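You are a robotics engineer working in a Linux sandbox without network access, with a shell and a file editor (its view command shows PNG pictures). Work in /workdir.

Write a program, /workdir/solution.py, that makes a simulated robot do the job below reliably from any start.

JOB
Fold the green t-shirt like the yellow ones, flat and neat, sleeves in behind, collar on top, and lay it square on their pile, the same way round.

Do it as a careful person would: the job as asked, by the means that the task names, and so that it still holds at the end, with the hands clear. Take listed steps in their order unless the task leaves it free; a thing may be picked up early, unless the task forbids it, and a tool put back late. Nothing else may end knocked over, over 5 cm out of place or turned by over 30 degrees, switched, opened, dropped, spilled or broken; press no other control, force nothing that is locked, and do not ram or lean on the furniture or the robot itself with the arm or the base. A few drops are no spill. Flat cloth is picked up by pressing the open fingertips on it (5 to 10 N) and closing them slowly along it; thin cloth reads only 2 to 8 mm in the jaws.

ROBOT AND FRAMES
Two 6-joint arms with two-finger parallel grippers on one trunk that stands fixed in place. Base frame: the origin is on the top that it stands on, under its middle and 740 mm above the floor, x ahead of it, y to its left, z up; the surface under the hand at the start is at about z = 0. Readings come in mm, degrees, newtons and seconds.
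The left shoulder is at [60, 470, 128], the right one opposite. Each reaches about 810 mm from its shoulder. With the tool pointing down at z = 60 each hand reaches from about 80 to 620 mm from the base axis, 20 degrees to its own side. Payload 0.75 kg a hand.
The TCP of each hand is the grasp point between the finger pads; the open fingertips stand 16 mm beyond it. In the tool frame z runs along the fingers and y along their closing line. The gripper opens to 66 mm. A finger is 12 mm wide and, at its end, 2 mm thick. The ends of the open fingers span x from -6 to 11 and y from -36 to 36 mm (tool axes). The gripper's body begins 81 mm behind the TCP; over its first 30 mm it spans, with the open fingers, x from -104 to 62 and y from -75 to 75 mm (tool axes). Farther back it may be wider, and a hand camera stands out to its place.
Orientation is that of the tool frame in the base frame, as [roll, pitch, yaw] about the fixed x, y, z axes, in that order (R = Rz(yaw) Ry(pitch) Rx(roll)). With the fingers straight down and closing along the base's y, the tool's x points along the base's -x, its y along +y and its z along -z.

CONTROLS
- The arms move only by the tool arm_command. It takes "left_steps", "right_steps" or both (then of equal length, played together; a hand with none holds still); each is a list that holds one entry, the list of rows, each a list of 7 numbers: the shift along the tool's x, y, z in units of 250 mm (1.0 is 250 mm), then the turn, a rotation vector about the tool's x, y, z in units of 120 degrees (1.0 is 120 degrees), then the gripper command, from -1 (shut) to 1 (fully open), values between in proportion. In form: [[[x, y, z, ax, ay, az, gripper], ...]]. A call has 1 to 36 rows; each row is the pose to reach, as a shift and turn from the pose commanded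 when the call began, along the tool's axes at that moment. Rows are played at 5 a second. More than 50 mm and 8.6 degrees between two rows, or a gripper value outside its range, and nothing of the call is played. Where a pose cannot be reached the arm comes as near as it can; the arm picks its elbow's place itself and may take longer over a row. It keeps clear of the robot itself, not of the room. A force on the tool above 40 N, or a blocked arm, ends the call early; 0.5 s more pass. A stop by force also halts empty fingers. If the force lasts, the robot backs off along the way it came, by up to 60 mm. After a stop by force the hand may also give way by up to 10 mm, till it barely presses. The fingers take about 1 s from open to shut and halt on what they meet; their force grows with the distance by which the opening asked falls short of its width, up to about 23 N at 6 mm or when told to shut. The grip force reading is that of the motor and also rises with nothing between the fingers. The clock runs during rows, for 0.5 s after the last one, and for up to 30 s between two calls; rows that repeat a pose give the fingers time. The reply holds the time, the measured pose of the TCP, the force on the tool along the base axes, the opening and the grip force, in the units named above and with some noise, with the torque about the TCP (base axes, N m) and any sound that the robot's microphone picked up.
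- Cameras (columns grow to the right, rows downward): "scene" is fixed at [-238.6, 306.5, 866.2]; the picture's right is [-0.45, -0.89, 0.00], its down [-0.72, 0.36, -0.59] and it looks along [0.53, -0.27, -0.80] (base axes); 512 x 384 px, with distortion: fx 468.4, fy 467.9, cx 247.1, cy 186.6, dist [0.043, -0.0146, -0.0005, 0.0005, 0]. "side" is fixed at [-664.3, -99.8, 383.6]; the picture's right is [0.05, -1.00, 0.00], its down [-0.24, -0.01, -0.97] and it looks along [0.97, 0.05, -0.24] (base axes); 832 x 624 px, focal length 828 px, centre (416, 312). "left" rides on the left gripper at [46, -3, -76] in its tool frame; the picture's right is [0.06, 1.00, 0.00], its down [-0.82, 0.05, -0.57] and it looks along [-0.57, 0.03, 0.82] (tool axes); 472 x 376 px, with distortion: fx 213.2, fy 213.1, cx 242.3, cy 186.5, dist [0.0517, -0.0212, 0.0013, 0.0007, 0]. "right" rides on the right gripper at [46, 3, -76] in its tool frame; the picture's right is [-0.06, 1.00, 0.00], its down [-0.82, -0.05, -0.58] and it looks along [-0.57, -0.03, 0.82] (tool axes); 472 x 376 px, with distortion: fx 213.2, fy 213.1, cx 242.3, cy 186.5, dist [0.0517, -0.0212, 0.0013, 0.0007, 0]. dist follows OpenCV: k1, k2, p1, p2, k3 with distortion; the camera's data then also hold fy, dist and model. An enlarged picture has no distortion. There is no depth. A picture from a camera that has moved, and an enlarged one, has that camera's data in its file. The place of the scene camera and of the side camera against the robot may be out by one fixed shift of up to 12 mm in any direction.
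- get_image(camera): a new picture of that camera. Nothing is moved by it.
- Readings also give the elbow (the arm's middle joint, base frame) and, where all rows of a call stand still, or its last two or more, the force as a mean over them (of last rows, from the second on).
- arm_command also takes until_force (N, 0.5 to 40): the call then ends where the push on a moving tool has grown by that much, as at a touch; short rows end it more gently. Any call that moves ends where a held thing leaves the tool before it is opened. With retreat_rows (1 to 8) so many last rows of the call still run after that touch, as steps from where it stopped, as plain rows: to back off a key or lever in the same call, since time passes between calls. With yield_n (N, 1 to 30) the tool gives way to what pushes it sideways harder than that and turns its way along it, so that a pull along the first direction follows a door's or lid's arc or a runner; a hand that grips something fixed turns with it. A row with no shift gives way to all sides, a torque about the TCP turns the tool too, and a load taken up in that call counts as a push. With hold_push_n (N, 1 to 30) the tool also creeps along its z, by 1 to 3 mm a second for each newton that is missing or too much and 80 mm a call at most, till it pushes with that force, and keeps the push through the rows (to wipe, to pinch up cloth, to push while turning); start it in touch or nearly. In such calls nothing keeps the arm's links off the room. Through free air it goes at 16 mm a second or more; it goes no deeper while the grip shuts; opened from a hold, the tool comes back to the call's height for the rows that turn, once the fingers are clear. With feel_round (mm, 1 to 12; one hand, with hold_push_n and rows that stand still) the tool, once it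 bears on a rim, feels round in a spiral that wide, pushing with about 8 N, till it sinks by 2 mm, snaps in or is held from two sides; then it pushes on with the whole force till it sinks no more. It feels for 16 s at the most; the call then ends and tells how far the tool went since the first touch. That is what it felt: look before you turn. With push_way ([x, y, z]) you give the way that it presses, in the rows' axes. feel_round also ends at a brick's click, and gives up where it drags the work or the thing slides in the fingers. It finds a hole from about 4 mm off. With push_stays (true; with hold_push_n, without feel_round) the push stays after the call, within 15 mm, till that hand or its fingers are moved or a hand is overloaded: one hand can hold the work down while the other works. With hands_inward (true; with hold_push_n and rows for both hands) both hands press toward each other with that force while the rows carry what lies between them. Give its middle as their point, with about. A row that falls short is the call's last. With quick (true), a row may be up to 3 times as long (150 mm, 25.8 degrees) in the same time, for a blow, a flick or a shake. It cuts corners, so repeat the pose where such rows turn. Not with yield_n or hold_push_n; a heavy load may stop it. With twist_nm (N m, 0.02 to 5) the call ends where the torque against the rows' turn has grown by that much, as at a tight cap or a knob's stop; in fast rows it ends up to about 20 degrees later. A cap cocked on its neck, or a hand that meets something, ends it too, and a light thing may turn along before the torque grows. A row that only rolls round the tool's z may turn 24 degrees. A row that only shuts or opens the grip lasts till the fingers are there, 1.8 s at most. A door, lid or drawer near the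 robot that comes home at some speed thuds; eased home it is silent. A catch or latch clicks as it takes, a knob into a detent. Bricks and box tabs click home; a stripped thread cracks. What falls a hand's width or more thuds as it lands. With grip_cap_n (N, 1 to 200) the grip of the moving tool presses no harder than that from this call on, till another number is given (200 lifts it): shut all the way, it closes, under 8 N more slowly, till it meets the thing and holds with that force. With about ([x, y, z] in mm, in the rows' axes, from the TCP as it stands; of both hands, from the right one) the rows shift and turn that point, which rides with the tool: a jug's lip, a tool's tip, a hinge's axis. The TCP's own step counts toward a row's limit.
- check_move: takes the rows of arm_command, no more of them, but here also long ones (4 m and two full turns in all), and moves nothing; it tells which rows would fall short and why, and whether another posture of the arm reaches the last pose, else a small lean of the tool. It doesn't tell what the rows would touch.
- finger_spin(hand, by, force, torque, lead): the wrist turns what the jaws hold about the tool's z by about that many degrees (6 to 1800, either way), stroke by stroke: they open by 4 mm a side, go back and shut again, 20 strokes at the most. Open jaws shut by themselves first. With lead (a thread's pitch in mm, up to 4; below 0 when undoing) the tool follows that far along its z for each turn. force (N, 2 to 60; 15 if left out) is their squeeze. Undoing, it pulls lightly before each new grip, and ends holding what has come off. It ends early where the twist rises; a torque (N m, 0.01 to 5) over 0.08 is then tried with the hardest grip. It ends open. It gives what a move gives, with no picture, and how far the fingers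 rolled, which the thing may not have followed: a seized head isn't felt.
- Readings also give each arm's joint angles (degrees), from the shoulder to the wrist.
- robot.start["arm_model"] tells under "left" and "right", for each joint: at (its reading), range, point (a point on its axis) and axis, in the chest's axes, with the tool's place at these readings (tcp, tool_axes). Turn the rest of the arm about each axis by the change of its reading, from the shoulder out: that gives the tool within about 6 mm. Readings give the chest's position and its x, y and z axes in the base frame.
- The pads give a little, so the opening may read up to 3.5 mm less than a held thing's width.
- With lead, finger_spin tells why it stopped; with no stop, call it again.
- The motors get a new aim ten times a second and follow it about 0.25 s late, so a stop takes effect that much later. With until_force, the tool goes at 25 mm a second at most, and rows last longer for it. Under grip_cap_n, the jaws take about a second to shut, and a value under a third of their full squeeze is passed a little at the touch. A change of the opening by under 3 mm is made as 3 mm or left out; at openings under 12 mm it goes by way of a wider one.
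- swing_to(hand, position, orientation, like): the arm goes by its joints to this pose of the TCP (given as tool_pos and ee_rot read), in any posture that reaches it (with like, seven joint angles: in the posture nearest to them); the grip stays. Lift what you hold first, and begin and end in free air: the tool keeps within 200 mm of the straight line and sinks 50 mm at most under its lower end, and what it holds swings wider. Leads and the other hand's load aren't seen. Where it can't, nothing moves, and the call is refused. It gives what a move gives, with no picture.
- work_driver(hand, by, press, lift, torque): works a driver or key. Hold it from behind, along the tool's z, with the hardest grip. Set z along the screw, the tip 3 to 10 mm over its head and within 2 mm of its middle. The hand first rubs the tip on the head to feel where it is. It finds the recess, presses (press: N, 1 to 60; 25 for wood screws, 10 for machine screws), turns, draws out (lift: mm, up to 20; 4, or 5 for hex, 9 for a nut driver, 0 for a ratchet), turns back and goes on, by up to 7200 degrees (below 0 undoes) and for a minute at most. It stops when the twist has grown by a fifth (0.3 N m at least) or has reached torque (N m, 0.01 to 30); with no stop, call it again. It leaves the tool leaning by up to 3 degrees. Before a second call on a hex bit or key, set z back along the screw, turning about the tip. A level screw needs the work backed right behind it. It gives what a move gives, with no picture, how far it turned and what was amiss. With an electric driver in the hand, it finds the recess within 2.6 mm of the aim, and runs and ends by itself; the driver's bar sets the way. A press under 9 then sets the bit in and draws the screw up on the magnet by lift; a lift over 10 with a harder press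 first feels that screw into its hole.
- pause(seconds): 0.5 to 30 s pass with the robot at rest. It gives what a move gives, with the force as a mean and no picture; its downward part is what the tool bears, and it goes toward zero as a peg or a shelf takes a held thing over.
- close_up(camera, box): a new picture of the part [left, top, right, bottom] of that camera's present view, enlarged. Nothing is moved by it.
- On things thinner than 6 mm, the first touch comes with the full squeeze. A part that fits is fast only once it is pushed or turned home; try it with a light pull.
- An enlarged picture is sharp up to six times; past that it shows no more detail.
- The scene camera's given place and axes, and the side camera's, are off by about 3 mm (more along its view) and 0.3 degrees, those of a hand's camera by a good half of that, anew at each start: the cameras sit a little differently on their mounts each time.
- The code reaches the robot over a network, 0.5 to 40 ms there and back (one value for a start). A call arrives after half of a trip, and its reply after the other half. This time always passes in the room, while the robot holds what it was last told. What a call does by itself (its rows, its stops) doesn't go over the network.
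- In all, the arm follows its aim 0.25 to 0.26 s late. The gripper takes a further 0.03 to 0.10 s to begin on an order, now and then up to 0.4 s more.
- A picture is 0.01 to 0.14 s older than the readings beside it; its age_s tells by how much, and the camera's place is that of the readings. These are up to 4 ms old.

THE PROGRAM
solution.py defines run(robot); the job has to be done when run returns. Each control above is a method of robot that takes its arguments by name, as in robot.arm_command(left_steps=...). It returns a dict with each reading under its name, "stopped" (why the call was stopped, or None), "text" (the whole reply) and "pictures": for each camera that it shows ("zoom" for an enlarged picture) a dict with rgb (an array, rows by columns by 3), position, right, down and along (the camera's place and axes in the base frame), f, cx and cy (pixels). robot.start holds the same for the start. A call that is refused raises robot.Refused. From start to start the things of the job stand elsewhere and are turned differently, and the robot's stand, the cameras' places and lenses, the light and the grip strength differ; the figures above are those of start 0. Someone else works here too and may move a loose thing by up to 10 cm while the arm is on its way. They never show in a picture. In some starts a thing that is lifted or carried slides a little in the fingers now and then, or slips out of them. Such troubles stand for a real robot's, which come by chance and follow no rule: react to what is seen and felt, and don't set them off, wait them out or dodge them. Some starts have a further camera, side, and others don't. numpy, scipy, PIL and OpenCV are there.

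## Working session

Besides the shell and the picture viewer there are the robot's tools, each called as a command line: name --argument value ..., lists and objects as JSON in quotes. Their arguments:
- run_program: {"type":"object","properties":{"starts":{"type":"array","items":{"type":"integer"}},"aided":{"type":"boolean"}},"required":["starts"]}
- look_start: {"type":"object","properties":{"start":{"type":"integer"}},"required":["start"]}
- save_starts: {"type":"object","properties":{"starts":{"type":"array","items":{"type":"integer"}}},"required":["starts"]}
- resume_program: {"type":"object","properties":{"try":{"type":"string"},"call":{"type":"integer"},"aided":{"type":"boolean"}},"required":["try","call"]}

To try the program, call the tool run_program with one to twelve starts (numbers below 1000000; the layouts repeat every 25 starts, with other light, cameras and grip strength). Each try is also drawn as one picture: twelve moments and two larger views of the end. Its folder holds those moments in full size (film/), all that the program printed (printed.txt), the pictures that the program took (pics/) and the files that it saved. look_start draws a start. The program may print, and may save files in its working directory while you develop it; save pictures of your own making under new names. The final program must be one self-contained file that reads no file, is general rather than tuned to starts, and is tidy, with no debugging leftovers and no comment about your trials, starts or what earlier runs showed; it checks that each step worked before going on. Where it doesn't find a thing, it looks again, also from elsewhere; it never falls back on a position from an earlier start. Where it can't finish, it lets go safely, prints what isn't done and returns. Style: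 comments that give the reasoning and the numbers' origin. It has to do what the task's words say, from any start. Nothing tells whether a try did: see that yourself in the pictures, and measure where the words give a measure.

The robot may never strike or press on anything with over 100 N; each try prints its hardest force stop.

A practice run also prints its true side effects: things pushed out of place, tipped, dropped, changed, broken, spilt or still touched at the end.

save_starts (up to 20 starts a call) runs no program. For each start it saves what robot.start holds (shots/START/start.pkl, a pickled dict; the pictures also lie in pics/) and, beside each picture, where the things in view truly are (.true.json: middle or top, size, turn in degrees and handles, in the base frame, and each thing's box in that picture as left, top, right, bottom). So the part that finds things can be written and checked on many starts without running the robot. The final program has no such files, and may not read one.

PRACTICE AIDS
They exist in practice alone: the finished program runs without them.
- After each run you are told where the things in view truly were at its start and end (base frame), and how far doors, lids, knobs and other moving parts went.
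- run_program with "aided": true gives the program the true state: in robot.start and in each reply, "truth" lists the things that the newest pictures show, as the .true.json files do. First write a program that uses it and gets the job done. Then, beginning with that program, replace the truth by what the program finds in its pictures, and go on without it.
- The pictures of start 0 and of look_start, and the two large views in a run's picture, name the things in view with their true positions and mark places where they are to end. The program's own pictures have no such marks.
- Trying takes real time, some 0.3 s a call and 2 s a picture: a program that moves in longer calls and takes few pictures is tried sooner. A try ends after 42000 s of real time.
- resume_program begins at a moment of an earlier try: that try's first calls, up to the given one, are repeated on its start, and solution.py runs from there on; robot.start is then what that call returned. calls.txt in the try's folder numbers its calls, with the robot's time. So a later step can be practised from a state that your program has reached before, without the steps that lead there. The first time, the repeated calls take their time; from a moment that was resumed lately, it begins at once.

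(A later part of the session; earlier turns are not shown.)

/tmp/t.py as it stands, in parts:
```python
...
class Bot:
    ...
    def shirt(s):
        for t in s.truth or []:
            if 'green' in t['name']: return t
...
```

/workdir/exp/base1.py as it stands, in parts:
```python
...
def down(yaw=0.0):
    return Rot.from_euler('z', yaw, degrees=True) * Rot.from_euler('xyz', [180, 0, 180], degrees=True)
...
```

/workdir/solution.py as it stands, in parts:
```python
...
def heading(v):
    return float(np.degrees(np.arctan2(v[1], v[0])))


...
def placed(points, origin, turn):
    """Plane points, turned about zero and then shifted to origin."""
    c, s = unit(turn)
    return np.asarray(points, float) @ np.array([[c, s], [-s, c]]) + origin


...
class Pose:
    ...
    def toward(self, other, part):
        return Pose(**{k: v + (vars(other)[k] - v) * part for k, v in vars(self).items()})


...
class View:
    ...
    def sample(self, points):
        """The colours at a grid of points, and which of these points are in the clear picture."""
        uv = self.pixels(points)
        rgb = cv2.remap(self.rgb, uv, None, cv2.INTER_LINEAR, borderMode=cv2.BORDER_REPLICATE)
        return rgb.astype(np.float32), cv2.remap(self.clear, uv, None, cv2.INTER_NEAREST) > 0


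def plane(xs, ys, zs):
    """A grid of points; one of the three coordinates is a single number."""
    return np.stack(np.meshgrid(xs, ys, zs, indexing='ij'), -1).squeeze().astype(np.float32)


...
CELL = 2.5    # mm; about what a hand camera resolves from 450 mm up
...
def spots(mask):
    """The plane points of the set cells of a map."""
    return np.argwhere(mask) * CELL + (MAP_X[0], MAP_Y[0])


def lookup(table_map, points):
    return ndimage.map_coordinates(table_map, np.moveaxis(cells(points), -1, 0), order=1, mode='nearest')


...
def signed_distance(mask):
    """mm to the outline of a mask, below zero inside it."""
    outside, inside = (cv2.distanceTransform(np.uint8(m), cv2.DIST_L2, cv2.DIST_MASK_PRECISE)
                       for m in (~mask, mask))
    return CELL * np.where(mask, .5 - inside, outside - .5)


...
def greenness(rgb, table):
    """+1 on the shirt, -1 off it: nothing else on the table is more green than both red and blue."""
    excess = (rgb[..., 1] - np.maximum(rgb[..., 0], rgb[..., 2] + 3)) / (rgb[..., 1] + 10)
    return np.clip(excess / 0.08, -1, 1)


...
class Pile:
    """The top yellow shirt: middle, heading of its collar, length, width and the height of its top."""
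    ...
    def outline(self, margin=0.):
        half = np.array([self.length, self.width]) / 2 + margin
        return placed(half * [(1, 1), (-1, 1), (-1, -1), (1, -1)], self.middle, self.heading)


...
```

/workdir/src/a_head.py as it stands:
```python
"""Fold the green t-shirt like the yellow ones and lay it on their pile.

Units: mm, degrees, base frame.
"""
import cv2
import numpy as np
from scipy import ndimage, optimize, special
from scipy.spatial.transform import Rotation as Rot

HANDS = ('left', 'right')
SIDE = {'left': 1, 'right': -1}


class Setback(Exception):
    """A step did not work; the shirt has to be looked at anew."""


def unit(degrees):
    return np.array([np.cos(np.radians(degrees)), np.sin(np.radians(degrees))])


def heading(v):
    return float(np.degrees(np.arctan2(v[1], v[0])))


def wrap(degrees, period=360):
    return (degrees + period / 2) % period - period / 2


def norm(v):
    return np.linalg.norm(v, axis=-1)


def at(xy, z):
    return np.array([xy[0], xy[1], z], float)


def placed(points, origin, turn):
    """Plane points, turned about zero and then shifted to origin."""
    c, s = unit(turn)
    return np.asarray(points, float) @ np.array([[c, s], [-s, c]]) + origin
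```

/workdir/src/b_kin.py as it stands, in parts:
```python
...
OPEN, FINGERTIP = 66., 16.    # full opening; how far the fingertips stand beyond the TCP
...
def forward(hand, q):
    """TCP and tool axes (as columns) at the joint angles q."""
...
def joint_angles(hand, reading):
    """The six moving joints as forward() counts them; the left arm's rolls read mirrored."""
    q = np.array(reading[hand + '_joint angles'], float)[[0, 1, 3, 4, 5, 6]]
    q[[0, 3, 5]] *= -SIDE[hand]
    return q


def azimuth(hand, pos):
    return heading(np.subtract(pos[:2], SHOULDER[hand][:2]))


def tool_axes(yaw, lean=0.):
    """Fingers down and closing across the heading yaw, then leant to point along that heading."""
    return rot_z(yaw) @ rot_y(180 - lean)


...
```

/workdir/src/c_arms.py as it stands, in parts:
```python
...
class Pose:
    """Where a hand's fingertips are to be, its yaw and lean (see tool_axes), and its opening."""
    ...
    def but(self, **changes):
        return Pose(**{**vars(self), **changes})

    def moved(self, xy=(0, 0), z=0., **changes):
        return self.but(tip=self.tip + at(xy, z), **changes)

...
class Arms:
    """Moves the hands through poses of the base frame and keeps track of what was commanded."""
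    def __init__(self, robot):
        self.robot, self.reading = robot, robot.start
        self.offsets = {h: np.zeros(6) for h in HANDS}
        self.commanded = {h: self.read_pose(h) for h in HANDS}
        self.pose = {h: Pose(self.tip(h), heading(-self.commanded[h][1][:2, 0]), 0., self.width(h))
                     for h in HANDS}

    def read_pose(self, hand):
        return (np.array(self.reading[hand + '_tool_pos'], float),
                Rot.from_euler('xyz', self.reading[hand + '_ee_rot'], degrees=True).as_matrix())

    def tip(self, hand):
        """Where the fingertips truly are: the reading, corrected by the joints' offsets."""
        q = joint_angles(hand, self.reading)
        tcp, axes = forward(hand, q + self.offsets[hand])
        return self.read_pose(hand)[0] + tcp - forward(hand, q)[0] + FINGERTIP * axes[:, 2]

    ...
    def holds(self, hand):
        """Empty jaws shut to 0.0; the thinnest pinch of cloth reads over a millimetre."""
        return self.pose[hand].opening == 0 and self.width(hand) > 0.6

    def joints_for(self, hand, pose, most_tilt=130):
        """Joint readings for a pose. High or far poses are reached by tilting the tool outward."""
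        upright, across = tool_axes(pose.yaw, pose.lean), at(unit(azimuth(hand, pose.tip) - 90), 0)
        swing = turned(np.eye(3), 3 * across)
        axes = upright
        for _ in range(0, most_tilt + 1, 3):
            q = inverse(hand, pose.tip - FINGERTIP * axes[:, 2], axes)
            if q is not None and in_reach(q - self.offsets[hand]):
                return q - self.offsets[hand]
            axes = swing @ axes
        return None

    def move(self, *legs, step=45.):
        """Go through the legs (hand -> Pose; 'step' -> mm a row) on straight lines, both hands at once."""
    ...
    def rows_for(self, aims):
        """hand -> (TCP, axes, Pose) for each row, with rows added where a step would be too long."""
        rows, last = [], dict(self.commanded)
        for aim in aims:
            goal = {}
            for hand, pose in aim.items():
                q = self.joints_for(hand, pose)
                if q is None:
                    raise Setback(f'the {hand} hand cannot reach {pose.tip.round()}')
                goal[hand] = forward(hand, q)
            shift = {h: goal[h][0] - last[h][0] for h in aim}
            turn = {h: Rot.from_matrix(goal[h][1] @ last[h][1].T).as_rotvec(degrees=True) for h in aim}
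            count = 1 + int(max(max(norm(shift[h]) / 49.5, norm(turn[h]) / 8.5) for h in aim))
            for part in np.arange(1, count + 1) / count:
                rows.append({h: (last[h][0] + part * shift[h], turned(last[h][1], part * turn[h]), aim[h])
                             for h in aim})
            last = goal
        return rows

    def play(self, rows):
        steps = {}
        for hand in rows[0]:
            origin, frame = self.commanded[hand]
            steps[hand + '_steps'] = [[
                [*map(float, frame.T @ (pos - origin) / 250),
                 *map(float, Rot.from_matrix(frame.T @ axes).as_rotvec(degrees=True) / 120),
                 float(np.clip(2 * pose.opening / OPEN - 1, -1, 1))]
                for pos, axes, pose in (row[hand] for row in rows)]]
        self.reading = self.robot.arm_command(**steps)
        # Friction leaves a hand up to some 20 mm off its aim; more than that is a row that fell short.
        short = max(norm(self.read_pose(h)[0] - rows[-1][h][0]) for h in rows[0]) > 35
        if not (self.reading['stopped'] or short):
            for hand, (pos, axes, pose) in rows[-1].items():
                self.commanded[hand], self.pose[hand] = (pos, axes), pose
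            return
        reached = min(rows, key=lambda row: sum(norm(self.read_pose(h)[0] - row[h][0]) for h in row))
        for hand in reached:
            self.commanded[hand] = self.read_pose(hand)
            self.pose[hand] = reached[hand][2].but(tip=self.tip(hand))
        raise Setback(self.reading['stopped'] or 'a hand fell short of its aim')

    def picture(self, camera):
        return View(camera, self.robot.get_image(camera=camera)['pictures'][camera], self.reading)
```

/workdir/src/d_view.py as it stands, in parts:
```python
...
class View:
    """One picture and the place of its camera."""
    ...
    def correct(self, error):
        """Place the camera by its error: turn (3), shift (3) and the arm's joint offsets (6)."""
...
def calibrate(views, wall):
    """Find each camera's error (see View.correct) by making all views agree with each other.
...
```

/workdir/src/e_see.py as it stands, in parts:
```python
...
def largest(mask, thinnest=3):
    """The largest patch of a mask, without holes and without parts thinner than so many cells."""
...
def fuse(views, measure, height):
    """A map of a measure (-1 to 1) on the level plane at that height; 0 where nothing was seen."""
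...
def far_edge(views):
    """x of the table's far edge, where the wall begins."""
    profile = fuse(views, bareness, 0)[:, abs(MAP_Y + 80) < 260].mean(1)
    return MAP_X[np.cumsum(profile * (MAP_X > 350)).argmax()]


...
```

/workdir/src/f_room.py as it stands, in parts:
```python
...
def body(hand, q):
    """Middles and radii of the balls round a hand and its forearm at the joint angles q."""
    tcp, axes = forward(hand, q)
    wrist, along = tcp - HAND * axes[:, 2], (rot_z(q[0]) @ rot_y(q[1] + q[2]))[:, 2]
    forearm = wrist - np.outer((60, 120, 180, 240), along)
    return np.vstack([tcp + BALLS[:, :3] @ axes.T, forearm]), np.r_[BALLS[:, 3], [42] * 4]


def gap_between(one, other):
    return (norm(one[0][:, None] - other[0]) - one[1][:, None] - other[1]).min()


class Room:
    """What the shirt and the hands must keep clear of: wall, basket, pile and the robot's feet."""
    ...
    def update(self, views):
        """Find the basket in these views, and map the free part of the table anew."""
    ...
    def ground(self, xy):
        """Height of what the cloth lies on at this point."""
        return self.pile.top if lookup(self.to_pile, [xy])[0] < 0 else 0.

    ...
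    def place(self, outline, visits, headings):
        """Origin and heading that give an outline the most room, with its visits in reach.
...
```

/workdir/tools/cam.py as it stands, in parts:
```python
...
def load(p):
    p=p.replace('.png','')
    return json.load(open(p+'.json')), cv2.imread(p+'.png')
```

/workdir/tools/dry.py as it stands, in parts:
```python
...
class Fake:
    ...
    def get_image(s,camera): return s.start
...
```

```bash
cd /workdir && grep -n -A22 "def pinch" runs/006_start22/solution.py; grep -n "^VAR" -A4 runs/006_start22/solution.py; cut -c1-220 runs/006_start22/log.txt | head -70
```

```text
87:    def pinch(s, T, w=66, zc=8, rows=3):
88-        s.path([{h: dict(p=[*p[:2], 70], yaw=near_yaw(h, p, y), w=w) for h, (p, y) in T.items()},
89-                dict(step=20, **{h: dict(p=[*p[:2], 25]) for h, (p, y) in T.items()}),
90-                dict(step=9, **{h: dict(p=[*p[:2], zc]) for h, (p, y) in T.items()})])
91-        s.look('pressed', list(T))
92-        s.go(n=rows, **{h: dict(w=0) for h in T})
93-        s.look('closed', list(T))
94-    def survey(s, tag):
95-        s.go(left=dict(p=[330, 150, 330], yaw=-60, w=66), right=dict(p=[380, -230, 330], yaw=60, w=66))
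96-        s.look(tag, ('scene', 'side', 'left', 'right'))
97-SH = {'left': np.array([60., 470., 128.]), 'right': np.array([60., -470., 128.])}
98-def ik(h, p, R):
99-    """joint angles (base, shoulder, elbow, forearm roll, wrist pitch, wrist roll) or None"""
100-    M = R.as_matrix(); w = np.asarray(p, float) - 200 * M[:, 2] - SH[h]
101-    r = np.hypot(w[0], w[1]); d = np.hypot(r, w[2]); a, b = 305.9, 300.
102-    if d > a + b - 0.5 or d < 60: return None
103-    az = np.arctan2(w[1], w[0])
104-    up = np.arctan2(r, w[2]) - np.arccos((a * a + d * d - b * b) / (2 * a * d))
105-    bend = np.pi - np.arccos((a * a + b * b - d * d) / (2 * a * b))
106-    F = Rot.from_euler('ZY', [az, up + bend]).as_matrix()
107-    e = Rot.from_matrix(F.T @ M).as_euler('ZYZ', degrees=True)
108-    if abs(e[0]) > 100 and e[1] < 60: e = np.array([e[0] - 180 * np.sign(e[0]), -e[1], (e[2] + 360) % 360 - 180])
109-    return np.array([np.degrees(az), np.degrees(up) - 11.3, np.degrees(bend) + 11.3, e[0], e[1], e[2]])
128:VAR = {21: ('hem', 66, 8, 3), 0: ('sleeve', 66, 8, 1), 12: ('direct', 66, 8, 3), 5: ('hem', 44, 8, 3), 8: ('sleeve', 44, 8, 1), 15: ('direct', 44, 8, 3),
129-       14: ('hem', 44, 11, 2), 22: ('sleeve', 66, 11, 2), 23: ('direct', 44, 5, 2), 9: ('hem', 30, 8, 2), 18: ('sleeve', 30, 8, 2), 19: ('direct', 66, 5, 5)}
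130-def run(robot):
131-    b = Bot(robot)
132-    g = b.g = [t for t in b.truth if 'green' in t['name']][0]
22 ('sleeve', 66, 11, 2)
t=5.0 rows 21 dt 5.0 real 13 
    l cmd [ 95. 163. 180.] at [96.7, 166.6, 178.2] F [0.3, 6.5, -1.1] w 66.0 0.0 tilt 0 yaw -169
    r cmd [ 380. -330.  250.] at [378.6, -332.1, 250.9] F [-6.9, -1.8, -4.8] w 66.0 0.0 tilt 0 yaw 50
t=7.2 rows 8 dt 2.2 real 56 
    l cmd [ 95. 163.  11.] at [97.7, 160.8, 19.7] F [-1.3, 3.4, 20.9] w 66.0 0.0 tilt 0 yaw -169
LOOK pressed ([[211, 129, 2], [192, 188, 2], [264, 205, 1], [79, 159, 1]], [171.0, 234.0, 2.0], 0.22, 64.0)
t=13.8 rows 2 dt 6.6 real 442 
    l cmd [ 95. 163.  11.] at [97.2, 160.4, 16.2] F [-0.2, -1.1, 11.0] w 4.9 5.2 tilt 0 yaw -169
LOOK closed ([[212, 126, 3], [193, 188, 2], [264, 205, 1], [84, 154, 0]], [171.0, 233.0, 2.0], 0.21, 63.0)
t=19.6 rows 26 dt 5.8 real 219 
    l cmd [370.   0. 600.] at [366.9, -4.2, 598.1] F [-4.9, 7.5, -6.8] w 2.9 29.0 tilt 100 yaw -57
LOOK hang ([[344, -1, 260], [400, -18, 107], [318, -22, 129], [371, -18, 617]], [403.0, -82.0, 358.0], 0.14, 617.0)
hang dists [358.4 510.8 490.9   0. ]
t=22.4 rows 11 dt 2.8 real 78 
    l cmd [380. 270. 330.] at [383.2, 264.1, 324.9] F [5.0, -4.0, 3.5] w 2.6 28.9 tilt 30 yaw -45
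    r cmd [380. -60. 180.] at [379.3, -64.9, 177.2] F [-7.4, -8.8, -4.6] w 66.0 0.0 tilt 0 yaw 90
LOOK tail ([[362, 143, 5], [401, -2, 2], [295, 7, 2], [393, 249, 316]], [418.0, 143.0, 86.0], 0.26, 323.0)
t=24.9 rows 9 dt 2.5 real 74 
    r cmd [401.  16.  11.] at [404.4, 15.5, 18.9] F [4.4, 7.4, 12.5] w 65.8 0.0 tilt 0 yaw 90
LOOK pressed ([[362, 142, 5], [402, 0, 2], [295, 7, 2], [393, 249, 316]], [419.0, 142.0, 87.0], 0.26, 323.0)
t=27.6 rows 2 dt 2.7 real 99 
    r cmd [401.  16.  11.] at [408.2, 13.6, 19.8] F [-7.0, -11.9, 6.4] w 4.2 29.6 tilt 0 yaw 90
LOOK closed ([[362, 142, 5], [407, 9, 2], [295, 7, 2], [393, 250, 315]], [412.0, 135.0, 89.0], 0.25, 323.0)
t=30.8 rows 12 dt 3.2 real 90 
    l cmd [330. 155. 400.] at [329.0, 155.3, 401.1] F [-5.6, 8.2, -11.0] w 2.6 29.2 tilt 12 yaw -90
    r cmd [ 330. -216.  400.] at [333.9, -207.4, 387.6] F [0.1, 1.0, -3.6] w 4.2 29.0 tilt 6 yaw 90
t=31.6 rows 1 dt 0.8 real 17 
    l cmd [330. 175. 400.] at [333.8, 164.6, 389.9] F [7.1, -10.6, 8.5] w 2.6 28.9 tilt 10 yaw -90
    r cmd [ 330. -236.  400.] at [333.0, -227.4, 392.8] F [6.7, 6.2, 9.4] w 4.2 29.2 tilt 6 yaw 90
stretch 410.82384439256555 lag 18.8
t=32.3 rows 1 dt 0.7 real 14 
    l cmd [330. 185. 400.] at [333.7, 176.2, 390.4] F [7.6, -9.5, 10.1] w 2.6 28.3 tilt 10 yaw -90
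    r cmd [ 330. -246.  400.] at [331.5, -237.2, 392.5] F [6.5, 6.8, 9.0] w 4.2 28.3 tilt 6 yaw 90
stretch 430.82384439256555 lag 17.4
t=33.0 rows 1 dt 0.7 real 17 
    l cmd [330. 195. 400.] at [334.2, 185.1, 390.1] F [4.9, -6.1, 4.3] w 2.6 29.0 tilt 8 yaw -90
    r cmd [ 330. -256.  400.] at [333.0, -248.2, 392.3] F [1.3, 2.3, -2.9] w 4.2 29.7 tilt 4 yaw 90
stretch 450.82384439256555 lag 17.5
t=33.8 rows 1 dt 0.8 real 18 
    l cmd [330. 205. 400.] at [333.4, 196.1, 390.9] F [8.3, -9.5, 11.3] w 2.6 28.6 tilt 8 yaw -90
    r cmd [ 330. -266.  400.] at [332.1, -259.2, 393.2] F [7.0, 7.7, 8.7] w 4.2 29.1 tilt 4 yaw 90
stretch 470.82384439256555 lag 15.5
t=34.5 rows 1 dt 0.7 real 18 
    l cmd [330. 215. 400.] at [333.3, 205.5, 390.6] F [4.9, -6.4, 5.1] w 2.6 28.9 tilt 6 yaw -90
    r cmd [ 330. -276.  400.] at [332.5, -268.8, 393.8] F [7.4, 7.8, 8.1] w 4.2 29.4 tilt 4 yaw 90
stretch 490.82384439256555 lag 16.5
t=35.2 rows 1 dt 0.7 real 19 
    l cmd [330. 225. 400.] at [332.4, 215.2, 390.8] F [7.2, -10.6, 10.2] w 2.6 29.2 tilt 6 yaw -90
    r cmd [ 330. -286.  400.] at [332.2, -277.7, 392.9] F [6.6, 8.7, 8.6] w 4.2 28.6 tilt 4 yaw 90
stretch 510.82384439256555 lag 17.9
t=36.0 rows 1 dt 0.8 real 21 
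    l cmd [330. 235. 400.] at [332.1, 223.8, 391.3] F [7.8, -12.6, 9.4] w 2.6 29.8 tilt 6 yaw -90
    r cmd [ 330. -296.  400.] at [332.2, -286.7, 393.1] F [7.3, 9.2, 7.5] w 3.9 28.9 tilt 4 yaw 90
stretch 530.8238443925655 lag 20.3
t=36.8 rows 1 dt 0.8 real 21 
    l cmd [330. 245. 400.] at [331.9, 233.1, 391.4] F [7.4, -13.2, 8.5] w 2.6 29.0 tilt 6 yaw -90
    r cmd [ 330. -306.  400.] at [331.2, -295.7, 393.1] F [6.5, 9.6, 6.9] w 3.9 28.7 tilt 4 yaw 90
stretch 550.8238443925655 lag 22.0
LOOK stretched ([[303, -95, 264], [331, -301, 375], [300, -164, 111], [328, 219, 375]], [315.0, 70.0, 181.0], 0.2, 389.0)
t=41.1 rows 18 dt 4.3 real 97 
    l cmd [560. 231.  30.] at [554.3, 223.8, 31.6] F [-11.2, 2.7, -0.8] w 2.6 29.0 tilt 0 yaw -90
    r cmd [ 560. -292.   30.] at [555.7, -286.5, 32.2] F [-10.4, -0.5, -0.6] w 3.9 28.9 tilt 0 yaw 90
t=43.6 rows 4 dt 2.5 real 40 
    l cmd [560. 241. 150.] at [558.7, 240.4, 124.5] F [-0.2, 0.6, -4.0] w 49.7 0.1 tilt 0 yaw -90
    r cmd [ 560. -302.  150.] at [559.6, -301.0, 128.8] F [-0.7, 0.5, -4.8] w 49.9 0.0 tilt 0 yaw 90
t=45.6 rows 7 dt 2.0 real 5 
    l cmd [330. 150. 330.] at [333.7, 146.0, 313.9] F [-0.7, 0.9, -4.2] w 65.5 0.1 tilt 0 yaw -60
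    r cmd [ 380. -230.  330.] at [385.9, -226.2, 314.7] F [0.3, 0.1, -4.2] w 66.0 0.0 tilt 0 yaw 60
LOOK laid1 ([[451, -117, 6], [546, -305, 2], [310, -152, 26], [621, 90, 8]], [377.0, 69.0, 2.0], 0.65, 34.0)
```

```bash
cd /workdir && python3 - <<'EOF'
p='src/c_arms.py'; s=open(p).read()
s=s.replace("""        # Friction leaves a hand up to some 20 mm off its aim; more than that is a row that fell short.
        short = max(norm(self.read_pose(h)[0] - rows[-1][h][0]) for h in rows[0]) > 35
""","""        # Lag and friction leave a hand up to 30 mm off its aim; more than that is a row that fell short.
        short = ('out of reach' in self.reading['text']
                 or max(norm(self.read_pose(h)[0] - rows[-1][h][0]) for h in rows[0]) > 45)
""")
s=s.replace("""        self.offsets = {h: np.zeros(6) for h in HANDS}
""","""        self.offsets, self.room = {h: np.zeros(6) for h in HANDS}, None
""")
s=s.replace("""        rows, last = [], dict(self.commanded)
        for aim in aims:
            goal = {}
            for hand, pose in aim.items():
                q = self.joints_for(hand, pose)
                if q is None:
                    raise Setback(f'the {hand} hand cannot reach {pose.tip.round()}')
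                goal[hand] = forward(hand, q)
""","""        rows, last = [], dict(self.commanded)
        bodies = {h: self.body(h) for h in HANDS}
        # A hand that is already too close to something may still move away from it.
        least = min(self.clearance(bodies) - 5, -5)
        for aim in aims:
            goal = {}
            for hand, pose in aim.items():
                q = self.joints_for(hand, pose)
                if q is None:
                    raise Setback(f'the {hand} hand cannot reach {pose.tip.round()}')
                goal[hand], bodies[hand] = forward(hand, q), body(hand, q + self.offsets[hand])
            if self.clearance(bodies) < least:
                raise Setback('the way of a hand is not free')
""")
s=s.replace("""    def joints_for(self""","""    def body(self, hand):
        return body(hand, joint_angles(hand, self.reading) + self.offsets[hand])

    def clearance(self, bodies):
        gaps = [self.room.clearance(balls) for balls in bodies.values()] if self.room else []
        return min([gap_between(*bodies.values())] + gaps)

    def joints_for(self""")
s=s[:s.index("\n    def picture(self, camera):")]
open(p,'w').write(s)
EOF
cat > src/g_skills.py <<'EOF'


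# -------------------------------------------------------------------- skills
# Fingertips (x, y, z), yaw and lean of the right hand; the left one mirrors it. The tour shows
# wall and table from varied wrist angles, for the calibration. From the first lookout a hand sees
# the table under it and, between its fingers, the middle; from the second it sees the middle whole.
TOUR = [(380, -170, 190, 45, 0), (330, -130, 160, 75, 20), (190, -210, 280, 140, 0),
        (190, -220, 290, 65, 0), (350, -300, 290, -5, 0), (340, -230, 300, 40, 0)]
LOOKOUTS = [(380, -300, 330, 90, 0), (380, -240, 350, 90, 22)]
CLOTH = 4.       # thickness of the shirt lying flat, back and front together
PRESS = 6.       # the arm gives about 1.5 N a mm, so aiming this far under the cloth presses with 9 N
JAWS = 40.       # opening for a pinch: it takes in a corner and little else


def mirrored(hand, x, y, z, yaw, lean):
    return Pose((x, -y * SIDE[hand], z), -yaw * SIDE[hand], lean)


def green_mask(views, height=CLOTH):
    return largest(fuse(views, greenness, height) > 0)


class Skills:
    """Looking, pinching and letting go."""

    def __init__(self, robot):
        self.robot, self.arms, self.errors = robot, Arms(robot), {}
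        self.room, self.views = None, []

    def pictures(self, *cameras):
        views = []
        for camera in cameras:
            picture = self.robot.get_image(camera=camera)['pictures'][camera]
            views.append(View(camera, picture, self.arms.reading))
            if camera in self.errors:
                views[-1].correct(self.errors[camera])
        return views

    def view_from(self, poses):
        """The still row at the end lets the arms settle: a picture is older than its readings."""
        self.arms.move(poses, poses)
        return self.pictures(*poses)

    def get_bearings(self):
        """Calibrate the hands and their cameras, and find wall, basket and pile."""
        views = []
        for stop in TOUR + LOOKOUTS:
            views += self.view_from({h: mirrored(h, *stop) for h in HANDS})
        views += self.pictures('scene')
        # The wall stands about a finger's width behind the table's edge.
        errors, agreeing = calibrate(views, far_edge(views) + 15)
        if agreeing < 100:
            raise Setback('the cameras do not agree with each other')
        self.errors = errors
        self.arms.offsets = {h: errors[h][6:] for h in HANDS}
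        self.room = self.arms.room = Room(views)
        self.views = views

    def free_hands(self):
        return [h for h in HANDS if self.arms.pose[h].opening > 0]

    def rest(self, *hands):
        """Send hands to their first lookout, rising first so that they brush nothing."""
        up = {h: self.arms.pose[h].moved(z=max(150 - self.arms.pose[h].tip[2], 0)) for h in hands}
        self.arms.move(up, {h: mirrored(h, *LOOKOUTS[0]) for h in hands})

    def survey(self):
        """Look at the table with the free hands; gives the map of the shirt."""
        hands = self.free_hands()
        self.rest(*hands)
        self.views = self.pictures('scene', *hands)
        self.views += self.view_from({h: mirrored(h, *LOOKOUTS[1]) for h in hands})
        return green_mask(self.views)

    def look_at(self, hand, xy, distance=330.):
        """A picture that has this point amid its clear band, as steep as the arm can make it."""
        yaw = azimuth(hand, xy)
        for lean in range(0, 60, 5):
            # The camera is 92 mm behind the fingertips and 46 mm beside them; the band
            # above the fingers has its middle 10 degrees ahead of the tool's axis.
            camera = at(xy, 0) - distance * tool_axes(yaw, lean + 10)[:, 2]
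            pose = Pose(camera + tool_axes(yaw, lean) @ (-46, 0, 92), yaw, lean)
            if self.arms.joints_for(hand, pose, 0) is not None:
                return self.view_from({hand: pose})
        return []

    def postures(self, hand, tip, yaw, opening, either_way):
        """Poses for the fingertips at tip, as (cost, pose, body), best first.

        The jaws should close across yaw. Leaning about their closing line keeps both tips on the
        cloth and adds reach; turning off yaw does too, and both make room for the other hand.
        """
        found, straight = [], azimuth(hand, tip)
        for turn in range(-180, 180, 15):
            off = wrap(turn, 180 if either_way else 360)
            twist = wrap(yaw + turn - straight)
            for lean in range(0, 60, 10):
                pose = Pose(tip, straight + twist, lean, opening)
                joints = [self.arms.joints_for(hand, pose.moved(z=z), 0) for z in (20, -10)]
                if abs(twist) < 140 and all(q is not None for q in joints):
                    balls = body(hand, joints[1] + self.arms.offsets[hand])
                    cost = (off / 30) ** 2 + (lean / 25) ** 2 + (twist / 110) ** 2
                    found.append((cost + max(12 - self.room.clearance(balls), 0), pose, balls))
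        if not found:
            raise Setback(f'the {hand} hand cannot reach {np.round(tip)}')
        return sorted(found, key=lambda option: option[0])[:40]

    def poses_for(self, aims, opening, either_way=False):
        """The best poses for aims (hand -> tip, yaw) that keep the two hands clear of each other."""
        options = [self.postures(h, *aims[h], opening, either_way) if h in aims
                   else [(0, None, self.arms.body(h))] for h in HANDS]
        pair = min(itertools.product(*options),
                   key=lambda p: p[0][0] + p[1][0] + max(18 - gap_between(p[0][2], p[1][2]), 0))
        return {h: option[1] for h, option in zip(HANDS, pair) if h in aims}

    def pinch(self, finders, opening=JAWS, above=0.):
        """Pinch the cloth. A finder (one for each hand) gives a point and a yaw from the shirt's map."""
        arms = self.arms

        def aim():
            mask = green_mask(self.views)
            if not mask.any():
                raise Setback('the shirt is not in view')
            found = {h: find(mask) for h, find in finders.items()}
            return self.poses_for({h: (at(xy, self.room.ground(xy) + above), yaw)
                                   for h, (xy, yaw) in found.items()}, opening, either_way=True)

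        # A last look from close by sharpens the aim, and shows if the shirt was moved meanwhile.
        planned = aim()
        self.views += self.view_from({h: p.moved(-90 * np.tan(np.radians(p.lean)) * unit(p.yaw), 130,
                                                 opening=OPEN) for h, p in planned.items()})
        poses = aim()
        if any(norm(poses[h].tip - planned[h].tip) > 45 for h in poses):
            raise Setback('the shirt is not where it was')
        arms.move({h: p.moved(z=55) for h, p in poses.items()},
                  {'step': 20, **{h: p.moved(z=16) for h, p in poses.items()}})
        # Friction holds each hand some millimetres off its aim, and will do so again on the way down.
        poses = {h: p.moved(np.clip(p.tip - arms.tip(h), -8, 8)[:2], -2) for h, p in poses.items()}
        arms.move({'step': 9, **poses})
        poses = {h: p.but(tip=at(p.tip, arms.tip(h)[2] - PRESS)) for h, p in poses.items()}
        arms.move(poses, *({h: p.but(opening=opening * part) for h, p in poses.items()} for part in (.5, 0)))
        arms.move({'step': 15, **{h: arms.pose[h].moved(z=36) for h in poses}})
        self.check_grip(*poses)

    def check_grip(self, *hands):
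        for hand in hands:
            if not self.arms.holds(hand):
                raise Setback(f'the {hand} hand has no cloth')

    def release(self, *hands):
        """Open, and rise slowly at first so that the cloth drops off the fingers."""
        opened = {h: self.arms.pose[h].but(opening=max(JAWS, self.arms.pose[h].opening)) for h in hands}
        self.arms.move(opened, {'step': 20, **{h: p.moved(z=40) for h, p in opened.items()}})
EOF
sed -i 's/^import cv2/import itertools\n\nimport cv2/' src/a_head.py
```

```text
(no output)
```

```bash
cd /workdir && cat > src/h_shirt.py <<'EOF'


# ----------------------------------------------------------------- the shirt
# Its own frame: a runs from the hem to the collar, b across. It is laid with the collar to the
# robot's left, so b > 0 is the near side. The outline was measured on the shirt lying flat.
HEM, ARMPIT, CUFF, SLEEVE = np.array([(0., 143.), (285., 143.), (255., 195.), (341., 247.)])
SHOULDER_SEAM, COLLAR_TIP, NAPE = np.array([(400., 143.), (440., 50.), (428., 0.)])
HALF_OUTLINE = np.array([HEM * (1, 0), HEM, ARMPIT, CUFF, SLEEVE, SHOULDER_SEAM, COLLAR_TIP, NAPE])
FAR = np.array([1, -1])    # mirrors a point to the far side
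INSET = 15.                # a corner is pinched this far in from its tip
# The points by which a side is held, near side: the left hand has the sleeve, the right one the hem.
HELD = {'left': SLEEVE + INSET * unit(-105), 'right': HEM + INSET * unit(-45)}
OUTWARD = {'left': 75., 'right': 135.}


def along(points, spacing=8.):
    """Evenly spread points on a line through the given ones."""
    return np.vstack([np.linspace(a, b, int(norm(b - a) / spacing) + 1, endpoint=False)
                      for a, b in zip(points, points[1:])])


def middle_of(mask):
    """A finder: a point well inside the cloth, near its middle. Any yaw will do."""
    depth = -signed_distance(mask)
    inner = spots(depth >= min(depth.max(), 30))
    xy = inner[norm(inner - spots(mask).mean(0)).argmin()]
    return xy, azimuth('left', xy)


def corner_toward(direction, near, radius):
    """A finder for the cloth's outermost corner toward a heading, within radius of a point."""
    def find(mask):
        points = spots(mask)
        close = points[norm(points - near) < radius]
        if len(close) < 30:
            raise Setback('a corner of the shirt is not where it should be')
        reach = close @ unit(direction)
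        tip = close[reach.argmax()]
        tip = close[(reach > reach.max() - CELL) & (norm(close - tip) < 12)].mean(0)
        outward = heading(tip - points[norm(points - tip) < 40].mean(0))
        return tip - INSET * unit(outward), outward
    return find


class Lie:
    """How the shirt lies: the origin and heading of its own frame on the table."""

    def __init__(self, origin, turn):
        self.origin, self.turn = origin, turn

    def world(self, points):
        return placed(points, self.origin, self.turn)

    def own(self, points):
        return placed(points - self.origin, 0, -self.turn)

    def fitted(self, mask, rim):
        """The lie near this one that puts the points rim on the mask's outline, and their misses."""
        distance = signed_distance(mask)

        def misses(x):
            return lookup(distance, placed(rim - rim.mean(0), x[:2], x[2] / 3))

        x = np.r_[self.world(rim.mean(0)), self.turn * 3]    # a degree moves the rim by about 3 mm
        for scale in (25, 4):
            x = optimize.least_squares(misses, x, loss='cauchy', f_scale=scale, diff_step=1e-3).x
        return Lie(placed(-rim.mean(0), x[:2], x[2] / 3), x[2] / 3), misses(x)

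    def edges(self, mask, stations):
        """The least and the greatest b of the cloth at each of these values of a."""
        across = np.arange(-300., 300)
        on = lookup(np.float32(mask), self.world(plane(stations, across, 0)[..., :2])) > .5
        return across[on.argmax(1)], across[::-1][on[:, ::-1].argmax(1)]
EOF
cat > src/i_job.py <<'EOF'


# ------------------------------------------------------------------- the job
L, R = HANDS
HIGH = 545.        # the shirt hangs free from any of its points
DIAGONAL = 485.    # sleeve to sleeve is 495 mm, less two insets, plus 20 that friction keeps back
SLANT = 17.
TAPER = 7.         # the folded strip is this much narrower a side at the hem, which is to be hidden
LOOP = 6.          # cloth that the round of a fold takes up


class Folder(Skills):
    """The steps of the job. Each ends in a state that it has checked, or raises Setback."""

    def hang(self):
        """How far the shirt hangs down from the left hand, as the right hand's camera sees it."""
        view, tip = self.pictures(R)[0], self.arms.tip(L)
        grid = plane(0, np.arange(-150, 150, 3), np.arange(-80, tip[2] - 200, 3))
        heights = grid[0, :, 2].copy()
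        grid[..., :2] = placed(grid[..., :2], tip[:2], heading(tip - view.pos))
        rgb, seen = view.sample(grid)
        cloth = largest((greenness(rgb) > 0) & seen).any(0)
        # Seen from above, the near side of the bundle seems some 25 mm lower than it is.
        return min(tip[2] - heights[cloth].min() - 25, SLEEVE[1] * 2 + 5) if cloth.any() else 200.

    def trail(self):
        """Let the shirt hang from the left hand, then draw its lowest end out on the table."""
        tail, turn = self.room.place(
            np.array([(-40, -70), (320, -70), (320, 70), (-40, 70)]),
            [(L, (0, 0), 590), (R, (0, 0), 620), (L, (320, 0), 620)], range(90, 181, 15))
        top = Pose(at(tail - 20 * unit(turn), HIGH), azimuth(L, tail), 0, 0)
        self.arms.move({L: self.arms.pose[L].moved(z=150)}, *[{L: top}] * 3)
        self.check_grip(L)
        hang = self.hang()
        touching = top.but(tip=at(top.tip, min(hang + 20, HIGH)))
        self.arms.move({L: touching}, {'step': 35, L: touching.moved(220 * unit(turn), -175)})
        return hang, tail, turn

    def take_far_corners(self):
        """End with two far-apart corners in the hands.

        Wherever a shirt is held, a corner hangs lowest; from a corner, it is an opposite one.
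        """
        mask = self.survey()
        if not mask.any():
            raise Setback('the shirt is not in view')
        # A heap, which covers a quarter of what the flat shirt does, is taken by its upper folds.
        self.pinch({L: middle_of}, OPEN, above=18. * (mask.sum() * CELL ** 2 < 45000))
        for lift in range(4):
            hang, tail, turn = self.trail()
            lowest = corner_toward(turn + 180, tail, 200)
            if lift > 0 and hang > 440:
                self.views = self.pictures(R)
                return self.pinch({R: lowest})
            held = self.arms.pose[L]
            self.arms.move({L: held.moved(0.33 * held.tip[2] * unit(turn), 50 - held.tip[2])})
            self.release(L)
            self.survey()
            self.pinch({L: lowest})
        raise Setback('no corner of the shirt was found')

    def landing(self, points, height, turn=None):
        """Poses in which both hands can set their cloth down at these points without twisting it."""
        now = self.arms.pose
        if turn is None:
            turn = wrap(heading(points[L] - points[R]) - heading(now[L].tip - now[R].tip))
        return self.poses_for({h: (at(points[h], height), now[h].yaw + turn) for h in HANDS}, 0)

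    def lift_both(self, aims):
        """Take both hands up to the aims, rising first so that the cloth is not dragged over things."""
        half = {h: self.arms.pose[h].toward(aims[h], .35) for h in HANDS}
        half = {h: p.but(tip=at(p.tip, max(p.tip[2], .7 * aims[h].tip[2]))) for h, p in half.items()}
        self.arms.move(half, aims, aims, aims)
        self.check_grip(*HANDS)

    def lay_taut(self):
        """Stretch the shirt between the hands and lay it down moving away from the robot."""
        half = np.array([(0, 250), (-230, 170), (-330, 130)])
        ends = {h: np.array([0, SIDE[h] * DIAGONAL / 2]) for h in HANDS}
        lie = Lie(*self.room.place(
            np.vstack([half, half[::-1] * FAR]),
            [(L, ends[L], 680), (R, ends[R], 680), (L, (-310, -125), 660), (R, (-320, 130), 680)],
            range(-30, 31, 5)))
        down = self.landing({h: lie.world(ends[h]) for h in HANDS}, 15)

        def short_of(distance, height):
            return {h: p.moved(-distance * unit(lie.turn), height - 15, lean=p.lean * (1 - distance / 400))
                    for h, p in down.items()}

        # The shirt hangs 335 mm deep. The hands keep a little ahead of it, so that it lands taut.
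        self.lift_both(short_of(385, 385))
        self.arms.move({'step': 35, **short_of(130, 190)}, {'step': 35, **down})
        self.check_grip(*HANDS)
        return lie

    def classify(self, lie, mask):
        points = lie.own(spots(mask))
        left, right = (-points[side * points[:, 1] > 105, 0].min(initial=0) for side in (1, -1))
        return left, right

    def take_one_side(self):
        """From far corners to a sleeve in the left hand and the hem corner below it in the right one.

        Laid down by a diagonal, the shirt reaches deepest near the hem's end, with the other
        sleeve's tip; laid down by both sleeves, it reaches as deep at both ends, with the hem.
        """
        for _ in range(2):
            lie = self.lay_taut()
            self.release(L)
            left, right = self.classify(lie, self.survey())
            near = {h: corner_toward(lie.turn + 180 - 40 * SIDE[h], lie.world((-300, SIDE[h] * 130)), 150)
                    for h in HANDS}
            if max(left, right) < 240:
                break
            if right > left + 45:
                return self.pinch({L: near[R]})
            if left > right + 45:
                self.pinch({L: near[L]})
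                continue
            self.release(R)
            self.rest(R)
            sleeve = corner_toward(lie.turn + 80, lie.world((0, DIAGONAL / 2)), 80)
            return self.pinch({L: sleeve, R: near[L]})
        raise Setback('the corners of the shirt could not be told apart')

    def fold_line(self, side):
        """Two points of the outer edge of a side's fold, at the hem and at the shoulder."""
        edge = self.room.pile.width / 2
        return np.array([(0, side * (edge - TAPER)), (SHOULDER_SEAM[0], side * edge)])

    def flap(self, hand, side, line):
        """For a held point: its foot on the fold line, and the step from there out to the point."""
        point, way = HELD[hand] * (1, side), (line[1] - line[0]) / norm(line[1] - line[0])
        foot = line[0] + (point - line[0]) @ way * way
        return foot, point - foot

    def turn_over(self, lie, side, line, arc, turn=None):
        """Carry a side over its fold line through the points arc, and let go.

        The points are (outward, up) in parts of the flap's width; all lie inside the circle that the
        flap could swing on, so that the shirt under it is not pulled along.
        """
        flaps = {h: self.flap(h, side, line) for h in HANDS}
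        down = self.landing({h: lie.world(foot - out * (1 - LOOP / norm(out)))
                             for h, (foot, out) in flaps.items()}, 4 * CLOTH, turn)
        legs = [{h: self.arms.pose[h].toward(down[h], (n + 1) / (len(arc) + 1)).but(
                    tip=at(lie.world(foot + outward * out), 3 * CLOTH + up * norm(out)))
                 for h, (foot, out) in flaps.items()} for n, (outward, up) in enumerate(arc)]
        self.arms.move(*({'step': 28, **leg} for leg in legs + [down]))
        self.check_grip(*HANDS)
        self.release(*HANDS)

    def lay_flat(self):
        """Lay the shirt down flat by one side, and fold that side back before letting go."""
        edge = self.room.pile.width / 2
        footprint = np.vstack([HALF_OUTLINE[1:], COLLAR_TIP * FAR, self.fold_line(-1)[::-1]])
        visits = [(h, (HELD[h][0], b), 690) for h in HANDS for b in (-edge - 10, HELD[h][1])]
        visits += [(h, (COLLAR_TIP[0] - 25, SIDE[h] * (20 - edge)), 690) for h in HANDS]
        lie = Lie(*self.room.place(footprint, visits, range(85, 131, 5)))
        over = self.landing({h: lie.world((HELD[h][0], -edge)) for h in HANDS}, 60)

        def touching(point, lead):
            """The hands' poses while the shirt meets the table along a line through point."""
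            up = unit(90 - SLANT)
            hanging = {h: (point - HELD[h] * FAR) @ up for h in HANDS}
            return {h: over[h].but(tip=at(lie.world(HELD[h] * FAR + (hanging[h] - lead) * up), hanging[h]),
                                   lean=0) for h in HANDS}

        # The near sleeve lands first and is dragged a little, so that it trails and is not tucked under.
        self.lift_both(touching(SLEEVE + (0, 20), -25))
        self.arms.move({'step': 30, **touching(HEM - (0, 30), 40)})
        self.turn_over(lie, -1, self.fold_line(-1), [(.12, .9), (-.6, .6)], 0)
        return lie

    def near_side(self, lie):
        return {h: corner_toward(lie.turn + OUTWARD[h], lie.world(HELD[h]), 90) for h in HANDS}

    def inspect_flat(self, lie):
        """Find the shirt's lie from its outline."""
        mask = self.survey()
        rim = along(np.vstack([(0, -60), HALF_OUTLINE[1:], COLLAR_TIP * FAR]))
        lie, misses = lie.fitted(mask, rim)
        self.views += self.look_at(L, lie.world(NAPE - (35, 0)), 230)
        return lie, misses

    def spread(self):
        """End with the shirt flat on its face and its far side folded in."""
        for _ in range(3):
            lie, misses = self.inspect_flat(self.lay_flat())
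            if self.lies_well(lie, misses):
                return lie
            # Taken by its near side and laid down again, the shirt is turned over.
            self.pinch(self.near_side(lie))
        raise Setback('the shirt would not lie flat on its face')

    def lies_well(self, lie, misses):
        return True

    def fold_near_side(self, lie):
        self.pinch(self.near_side(lie))
        self.turn_over(lie, 1, self.fold_line(1), [(.6, .55), (0, .8), (-.6, .6)], 0)
        mask = self.survey()
        stations = np.arange(20., SHOULDER_SEAM[0], 10)
        low, high = lie.edges(mask, stations)
        slope, offset = np.polyfit(stations, (low + high) / 2, 1)
        return Lie(lie.world((0, offset)), lie.turn + np.degrees(np.arctan(slope)))

    def find_pile(self):
        """Look at the pile again from above: it may have been moved."""
        pile = self.room.pile
        views = [view for end in (-1, 1)
                 for view in self.look_at(R, pile.middle + end * 50 * unit(azimuth(R, pile.middle)), 400)]
        self.room.pile = Pile(views + self.pictures('scene'), pile)
        self.room.update([])
        self.rest(R)

    def stack(self, lie):
        """Take the strip by its shoulders, lay its hem half on the pile and the collar half over that."""
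        self.find_pile()
        pile, apart = self.room.pile, self.room.pile.width / 2 - 20

        def shoulder(hand):
            def find(mask):
                line = np.c_[np.arange(330., 480), np.full(150, -SIDE[hand] * apart)]
                on = lookup(np.float32(mask), lie.world(line)) > .5
                if not on.any():
                    raise Setback('the shoulders of the shirt are not where they should be')
                return lie.world(line[on][-1] - (12, 0)), lie.turn + 90 * SIDE[hand]
            return find

        self.pinch({h: shoulder(h) for h in HANDS})
        hang = COLLAR_TIP[0] - 22
        collar = Lie(pile.middle + pile.length / 2 * unit(pile.heading), pile.heading)
        down = self.landing({h: collar.world((-22, SIDE[h] * apart)) for h in HANDS}, pile.top + 7 * CLOTH,
                            wrap(pile.heading + 180 - lie.turn))

        def over(distance, height):
            return {h: p.but(tip=at(collar.world((distance, SIDE[h] * apart)), height))
                    for h, p in down.items()}

        free = hang + 15
        ahead = next((d for d in range(90, -40, -10) if all(
            self.arms.joints_for(h, p, 110) is not None for h, p in over(d, free).items())), -40)
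        self.lift_both(over(ahead, free))
        self.arms.move({'step': 25, **over(-75, free)})
        self.arms.move({'step': 28, **over(-pile.length - 10, pile.top + pile.length)})
        self.arms.move({'step': 28, **over(-.4 * pile.length, pile.top + .62 * pile.length)},
                       {'step': 22, **down})
        self.check_grip(*HANDS)
        self.release(*HANDS)

    def let_go(self):
        """Lower whatever is held before opening, and take the hands away."""
        holding = {h: self.arms.pose[h] for h in HANDS if self.arms.pose[h].opening == 0}
        if holding:
            self.arms.move({h: p.but(tip=at(p.tip, min(p.tip[2], 110))) for h, p in holding.items()})
            self.release(*holding)
        self.rest(*HANDS)


def run(robot):
    folder = Folder(robot)
    folder.get_bearings()
    for attempt in range(ATTEMPTS):
        try:
            folder.take_far_corners()
            folder.take_one_side()
            folder.stack(folder.fold_near_side(folder.spread()))
            folder.survey()
            return
        except Setback as setback:
            print(f'Setback: {setback}')
            folder.let_go()


ATTEMPTS = 2
EOF
cat > tools/build.py <<'EOF'
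"""build.py [dev file]: concatenates src/ (and a dev hook file) into solution.py"""
import sys,glob
s=''.join(open(f).read() for f in sorted(glob.glob('/workdir/src/[a-y]_*.py')))
for f in sys.argv[1:]: s+='\n\n'+open(f).read()
open('/workdir/solution.py','w').write(s)
EOF
mkdir -p dev; cat > dev/hooks.py <<'EOF'
# ---- development hooks
import pickle, time, os, re, functools
np.set_printoptions(precision=0, suppress=True, linewidth=250)
LOG = open('log.txt', 'w'); T0 = time.time(); DEV = {'robot': None, 'n': 0, 'truth': None, 'depth': 0, 'folder': None}
_m = re.search(r'start(\d+)', os.getcwd()); START = int(_m.group(1)) if _m else 0
def log(*a): print(*a, file=LOG, flush=True)
def now(): return DEV['folder'].arms.reading['time'] if DEV['folder'] else 0
def note_truth(r):
    for t in r.get('truth') or []:
        if 'green' in t['name']: DEV['truth'] = t
        elif 'yellow' in t['name'] and t['centre'][2] > 25: DEV['pile'] = t
def tstr():
    t = DEV['truth']
    return '' if not t else f"corners {np.round(t['own_corners']).astype(int).tolist()} neck {np.round(t['neck']).astype(int).tolist()} open {t.get('lies_open')} top {t.get('top_z')}"
class Spy:
    def __init__(s, robot): s.r = robot; s.start = robot.start; s.Refused = robot.Refused; s.calls = 0
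    def arm_command(s, **k):
        k.update(EXTRA); t = time.time(); r = s.r.arm_command(**k); s.calls += 1
        n = len(next(v for q, v in k.items() if q.endswith('steps'))[0])
        log('  ' * DEV['depth'] + f"#{s.calls} t={r['time']:.1f} rows {n} real {time.time() - t:.0f}", *(f"{h[0]} {np.round(r[h + '_tool_pos'])} w {r[h + '_gripper_width']} g {r[h + '_grip_force']} Fz {r[h + '_ft_force'][2]:.0f}" for h in HANDS if h + '_steps' in k), r['stopped'] or '')
        s.last = k; return r
    def get_image(s, camera):
        r = s.r.get_image(camera=camera); s.calls += 1; note_truth(r); return r
EXTRA = {}
def dump(tag, **k):
    f = DEV['folder']; DEV['n'] += 1
    pickle.dump(dict(tag=tag, t=now(), truth=DEV['truth'], pile=DEV.get('pile'), views=[dict(vars(v)) for v in f.views], **k), open(f"d{DEV['n']:03d}_{tag}.pkl", 'wb'))
def snap(tag):
    f = DEV['folder']; DEV['n'] += 1
    ims = [f.robot.get_image(camera=c)['pictures'][c]['rgb'] for c in ('scene', 'side') if c in f.robot.start['pictures']]
    ims = [cv2.resize(i, (i.shape[1] * 624 // i.shape[0], 624)) for i in ims]
    cv2.imwrite(f"s{DEV['n']:03d}_{tag}.jpg", np.hstack(ims)[..., ::-1]); log('  ' * DEV['depth'] + f"SNAP {DEV['n']} {tag}", tstr())
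STACK = []
def plain(v):
    if isinstance(v, Lie): return ('lie', v.origin, v.turn)
    if isinstance(v, (tuple, list)): return [plain(x) for x in v]
    if isinstance(v, np.ndarray) and v.size > 12: return v
    return v
def brief(v):
    if isinstance(v, Lie): return f'Lie({np.round(v.origin)},{v.turn:.1f})'
    if isinstance(v, Pose): return f'P({np.round(v.tip)},y{v.yaw:.0f},l{v.lean:.0f})'
    if isinstance(v, dict): return '{' + ','.join(f'{k}:{brief(x)}' for k, x in v.items()) + '}'
    if isinstance(v, (tuple, list)): return '(' + ','.join(brief(x) for x in v) + ')'
    if isinstance(v, np.ndarray): return str(np.round(v)) if v.size <= 12 else f'area {v.sum() * CELL ** 2:.0f}' if v.dtype == bool else f'abs50/90/max {np.percentile(abs(v), (50, 90, 100))}'
    if isinstance(v, (float, np.floating)): return f'{v:.1f}'
    return 'fn' if callable(v) else type(v).__name__ if isinstance(v, View) else str(v)
def trace(cls, name, dumps=False):
    fn = getattr(cls, name)
    @functools.wraps(fn)
    def wrapped(self, *a, **k):
        if isinstance(self, Skills): DEV['folder'] = self
        log('  ' * DEV['depth'] + f'> {name}', brief(a), f't={now():.0f} real={time.time() - T0:.0f}'); DEV['depth'] += 1; STACK.append(name); out = None
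        try:
            out = fn(self, *a, **k); return out
        except Setback as e:
            if not getattr(e, 'seen', 0): e.seen = 1; log('  ' * DEV['depth'] + 'SETBACK', e)
            raise
        finally:
            DEV['depth'] -= 1; STACK.pop()
            if out is not None: log('  ' * DEV['depth'] + f'< {name}', brief(out))
            if dumps: dump(name, out=plain(out), args=[plain(x) for x in a if isinstance(x, (Lie, np.ndarray))], poses={h: vars(p) for h, p in DEV['folder'].arms.pose.items()})
    setattr(cls, name, wrapped)
for _n, _f in list(vars(Folder).items()):
    if callable(_f) and _n not in ('fold_line', 'flap', 'near_side'): trace(Folder, _n, _n in ('inspect_flat', 'classify', 'fold_near_side', 'stack'))
for _n in ('get_bearings', 'survey', 'pinch', 'release', 'poses_for'): trace(Skills, _n, _n in ('get_bearings', 'survey', 'pinch'))
_move = Arms.move
def _snapping_move(self, *legs, **k):
    try: return _move(self, *legs, **k)
    finally:
        if STACK and STACK[-1] in SNAP_IN or STACK and STACK[-1] == 'pinch' and any(self.pose[h].opening == 0 and h in legs[-1] for h in HANDS) and 'step' in legs[-1]: snap(STACK[-1])
Arms.move = _snapping_move
SNAP_IN = {'trail', 'lift_both', 'lay_taut', 'lay_flat', 'turn_over', 'stack', 'release'}
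_run = run
def run(robot):
    note_truth(robot.start); variant()
    _run(Spy(robot))
    snap('end'); f = DEV['folder']; log('PILE', vars(f.room.pile), DEV.get('pile')); log('END', now(), time.time() - T0, DEV['truth'])
def variant(): pass
EOF
python3 tools/build.py dev/hooks.py; cat shots/0/pics/000_scene.true.json | head -c 1500; python3 -c "
import pickle; d=pickle.load(open('/workdir/shots/0/start.pkl','rb')); print({k:v for k,v in d['pictures']['left'].items() if k!='rgb'}); print(d.keys())"
```

```text
{"time_s": 0.0, "things": [{"name": "green t-shirt", "centre": [41.0, 243.0, 22.0], "corners": [[73.0, 136.0, 15.0], [135.0, 260.0, 17.0], [-5.0, 344.0, 11.0], [-67.0, 172.0, 5.0]], "top_z": 65.0, "own_corners": [[71.0, 196.0, 3.0], [35.0, 246.0, 2.0], [98.0, 284.0, 1.0], [-67.0, 184.0, 2.0]], "lies_open": 0.22, "neck": [0.0, 284.0, 2.0], "box": [156, 282, 274, 386]}, {"name": "shallow washing basket", "centre": [400.0, 520.0, 35.0], "size": [310.0, 240.0, 70.0], "yaw": -90.0, "tilt": 0, "foot_top_z": [0.0, 70.0], "box": [-21, 165, 105, 304]}, {"name": "folded yellow t-shirt", "centre": [108.0, -197.0, 31.0], "size": [189.0, 229.0, 21.0], "yaw": -91.0, "tilt": 0, "foot_top_z": [21.0, 42.0], "box": [331, 171, 446, 259]}, {"name": "folded yellow t-shirt", "centre": [106.0, -195.0, 10.0], "size": [189.0, 229.0, 21.0], "yaw": -94.0, "tilt": 0, "foot_top_z": [-2.0, 22.0], "box": [330, 202, 426, 279]}]}{'position': array([217.7, 322.1, 423.3]), 'right': array([-0.0605,  0.9982,  0.0033]), 'down': array([0.8204, 0.0478, 0.5699]), 'along': array([ 0.5687,  0.0372, -0.8217]), 'f': 213.2, 'cx': 242.3, 'cy': 186.5, 'fy': 213.1, 'dist': array([ 0.0517, -0.0212,  0.0013,  0.0007,  0.    ]), 'model': 'radial', 'age_s': 0.109}
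dict_keys(['stopped', 'text', 'time', 'left_tool_pos', 'left_ee_rot', 'left_ft_force', 'left_ft_torque', 'left_gripper_width', 'left_grip_force', 'left_joint angles', 'left_elbow', 'right_tool_pos', 'right_ee_rot', 'right_ft_force', 'right_ft_torque', 'right_gripper_width', 'right_grip_force', 'right_joint angles', 'right_elbow', 'chest position', 'chest axes', 'pictures', 'arm_model'])
```

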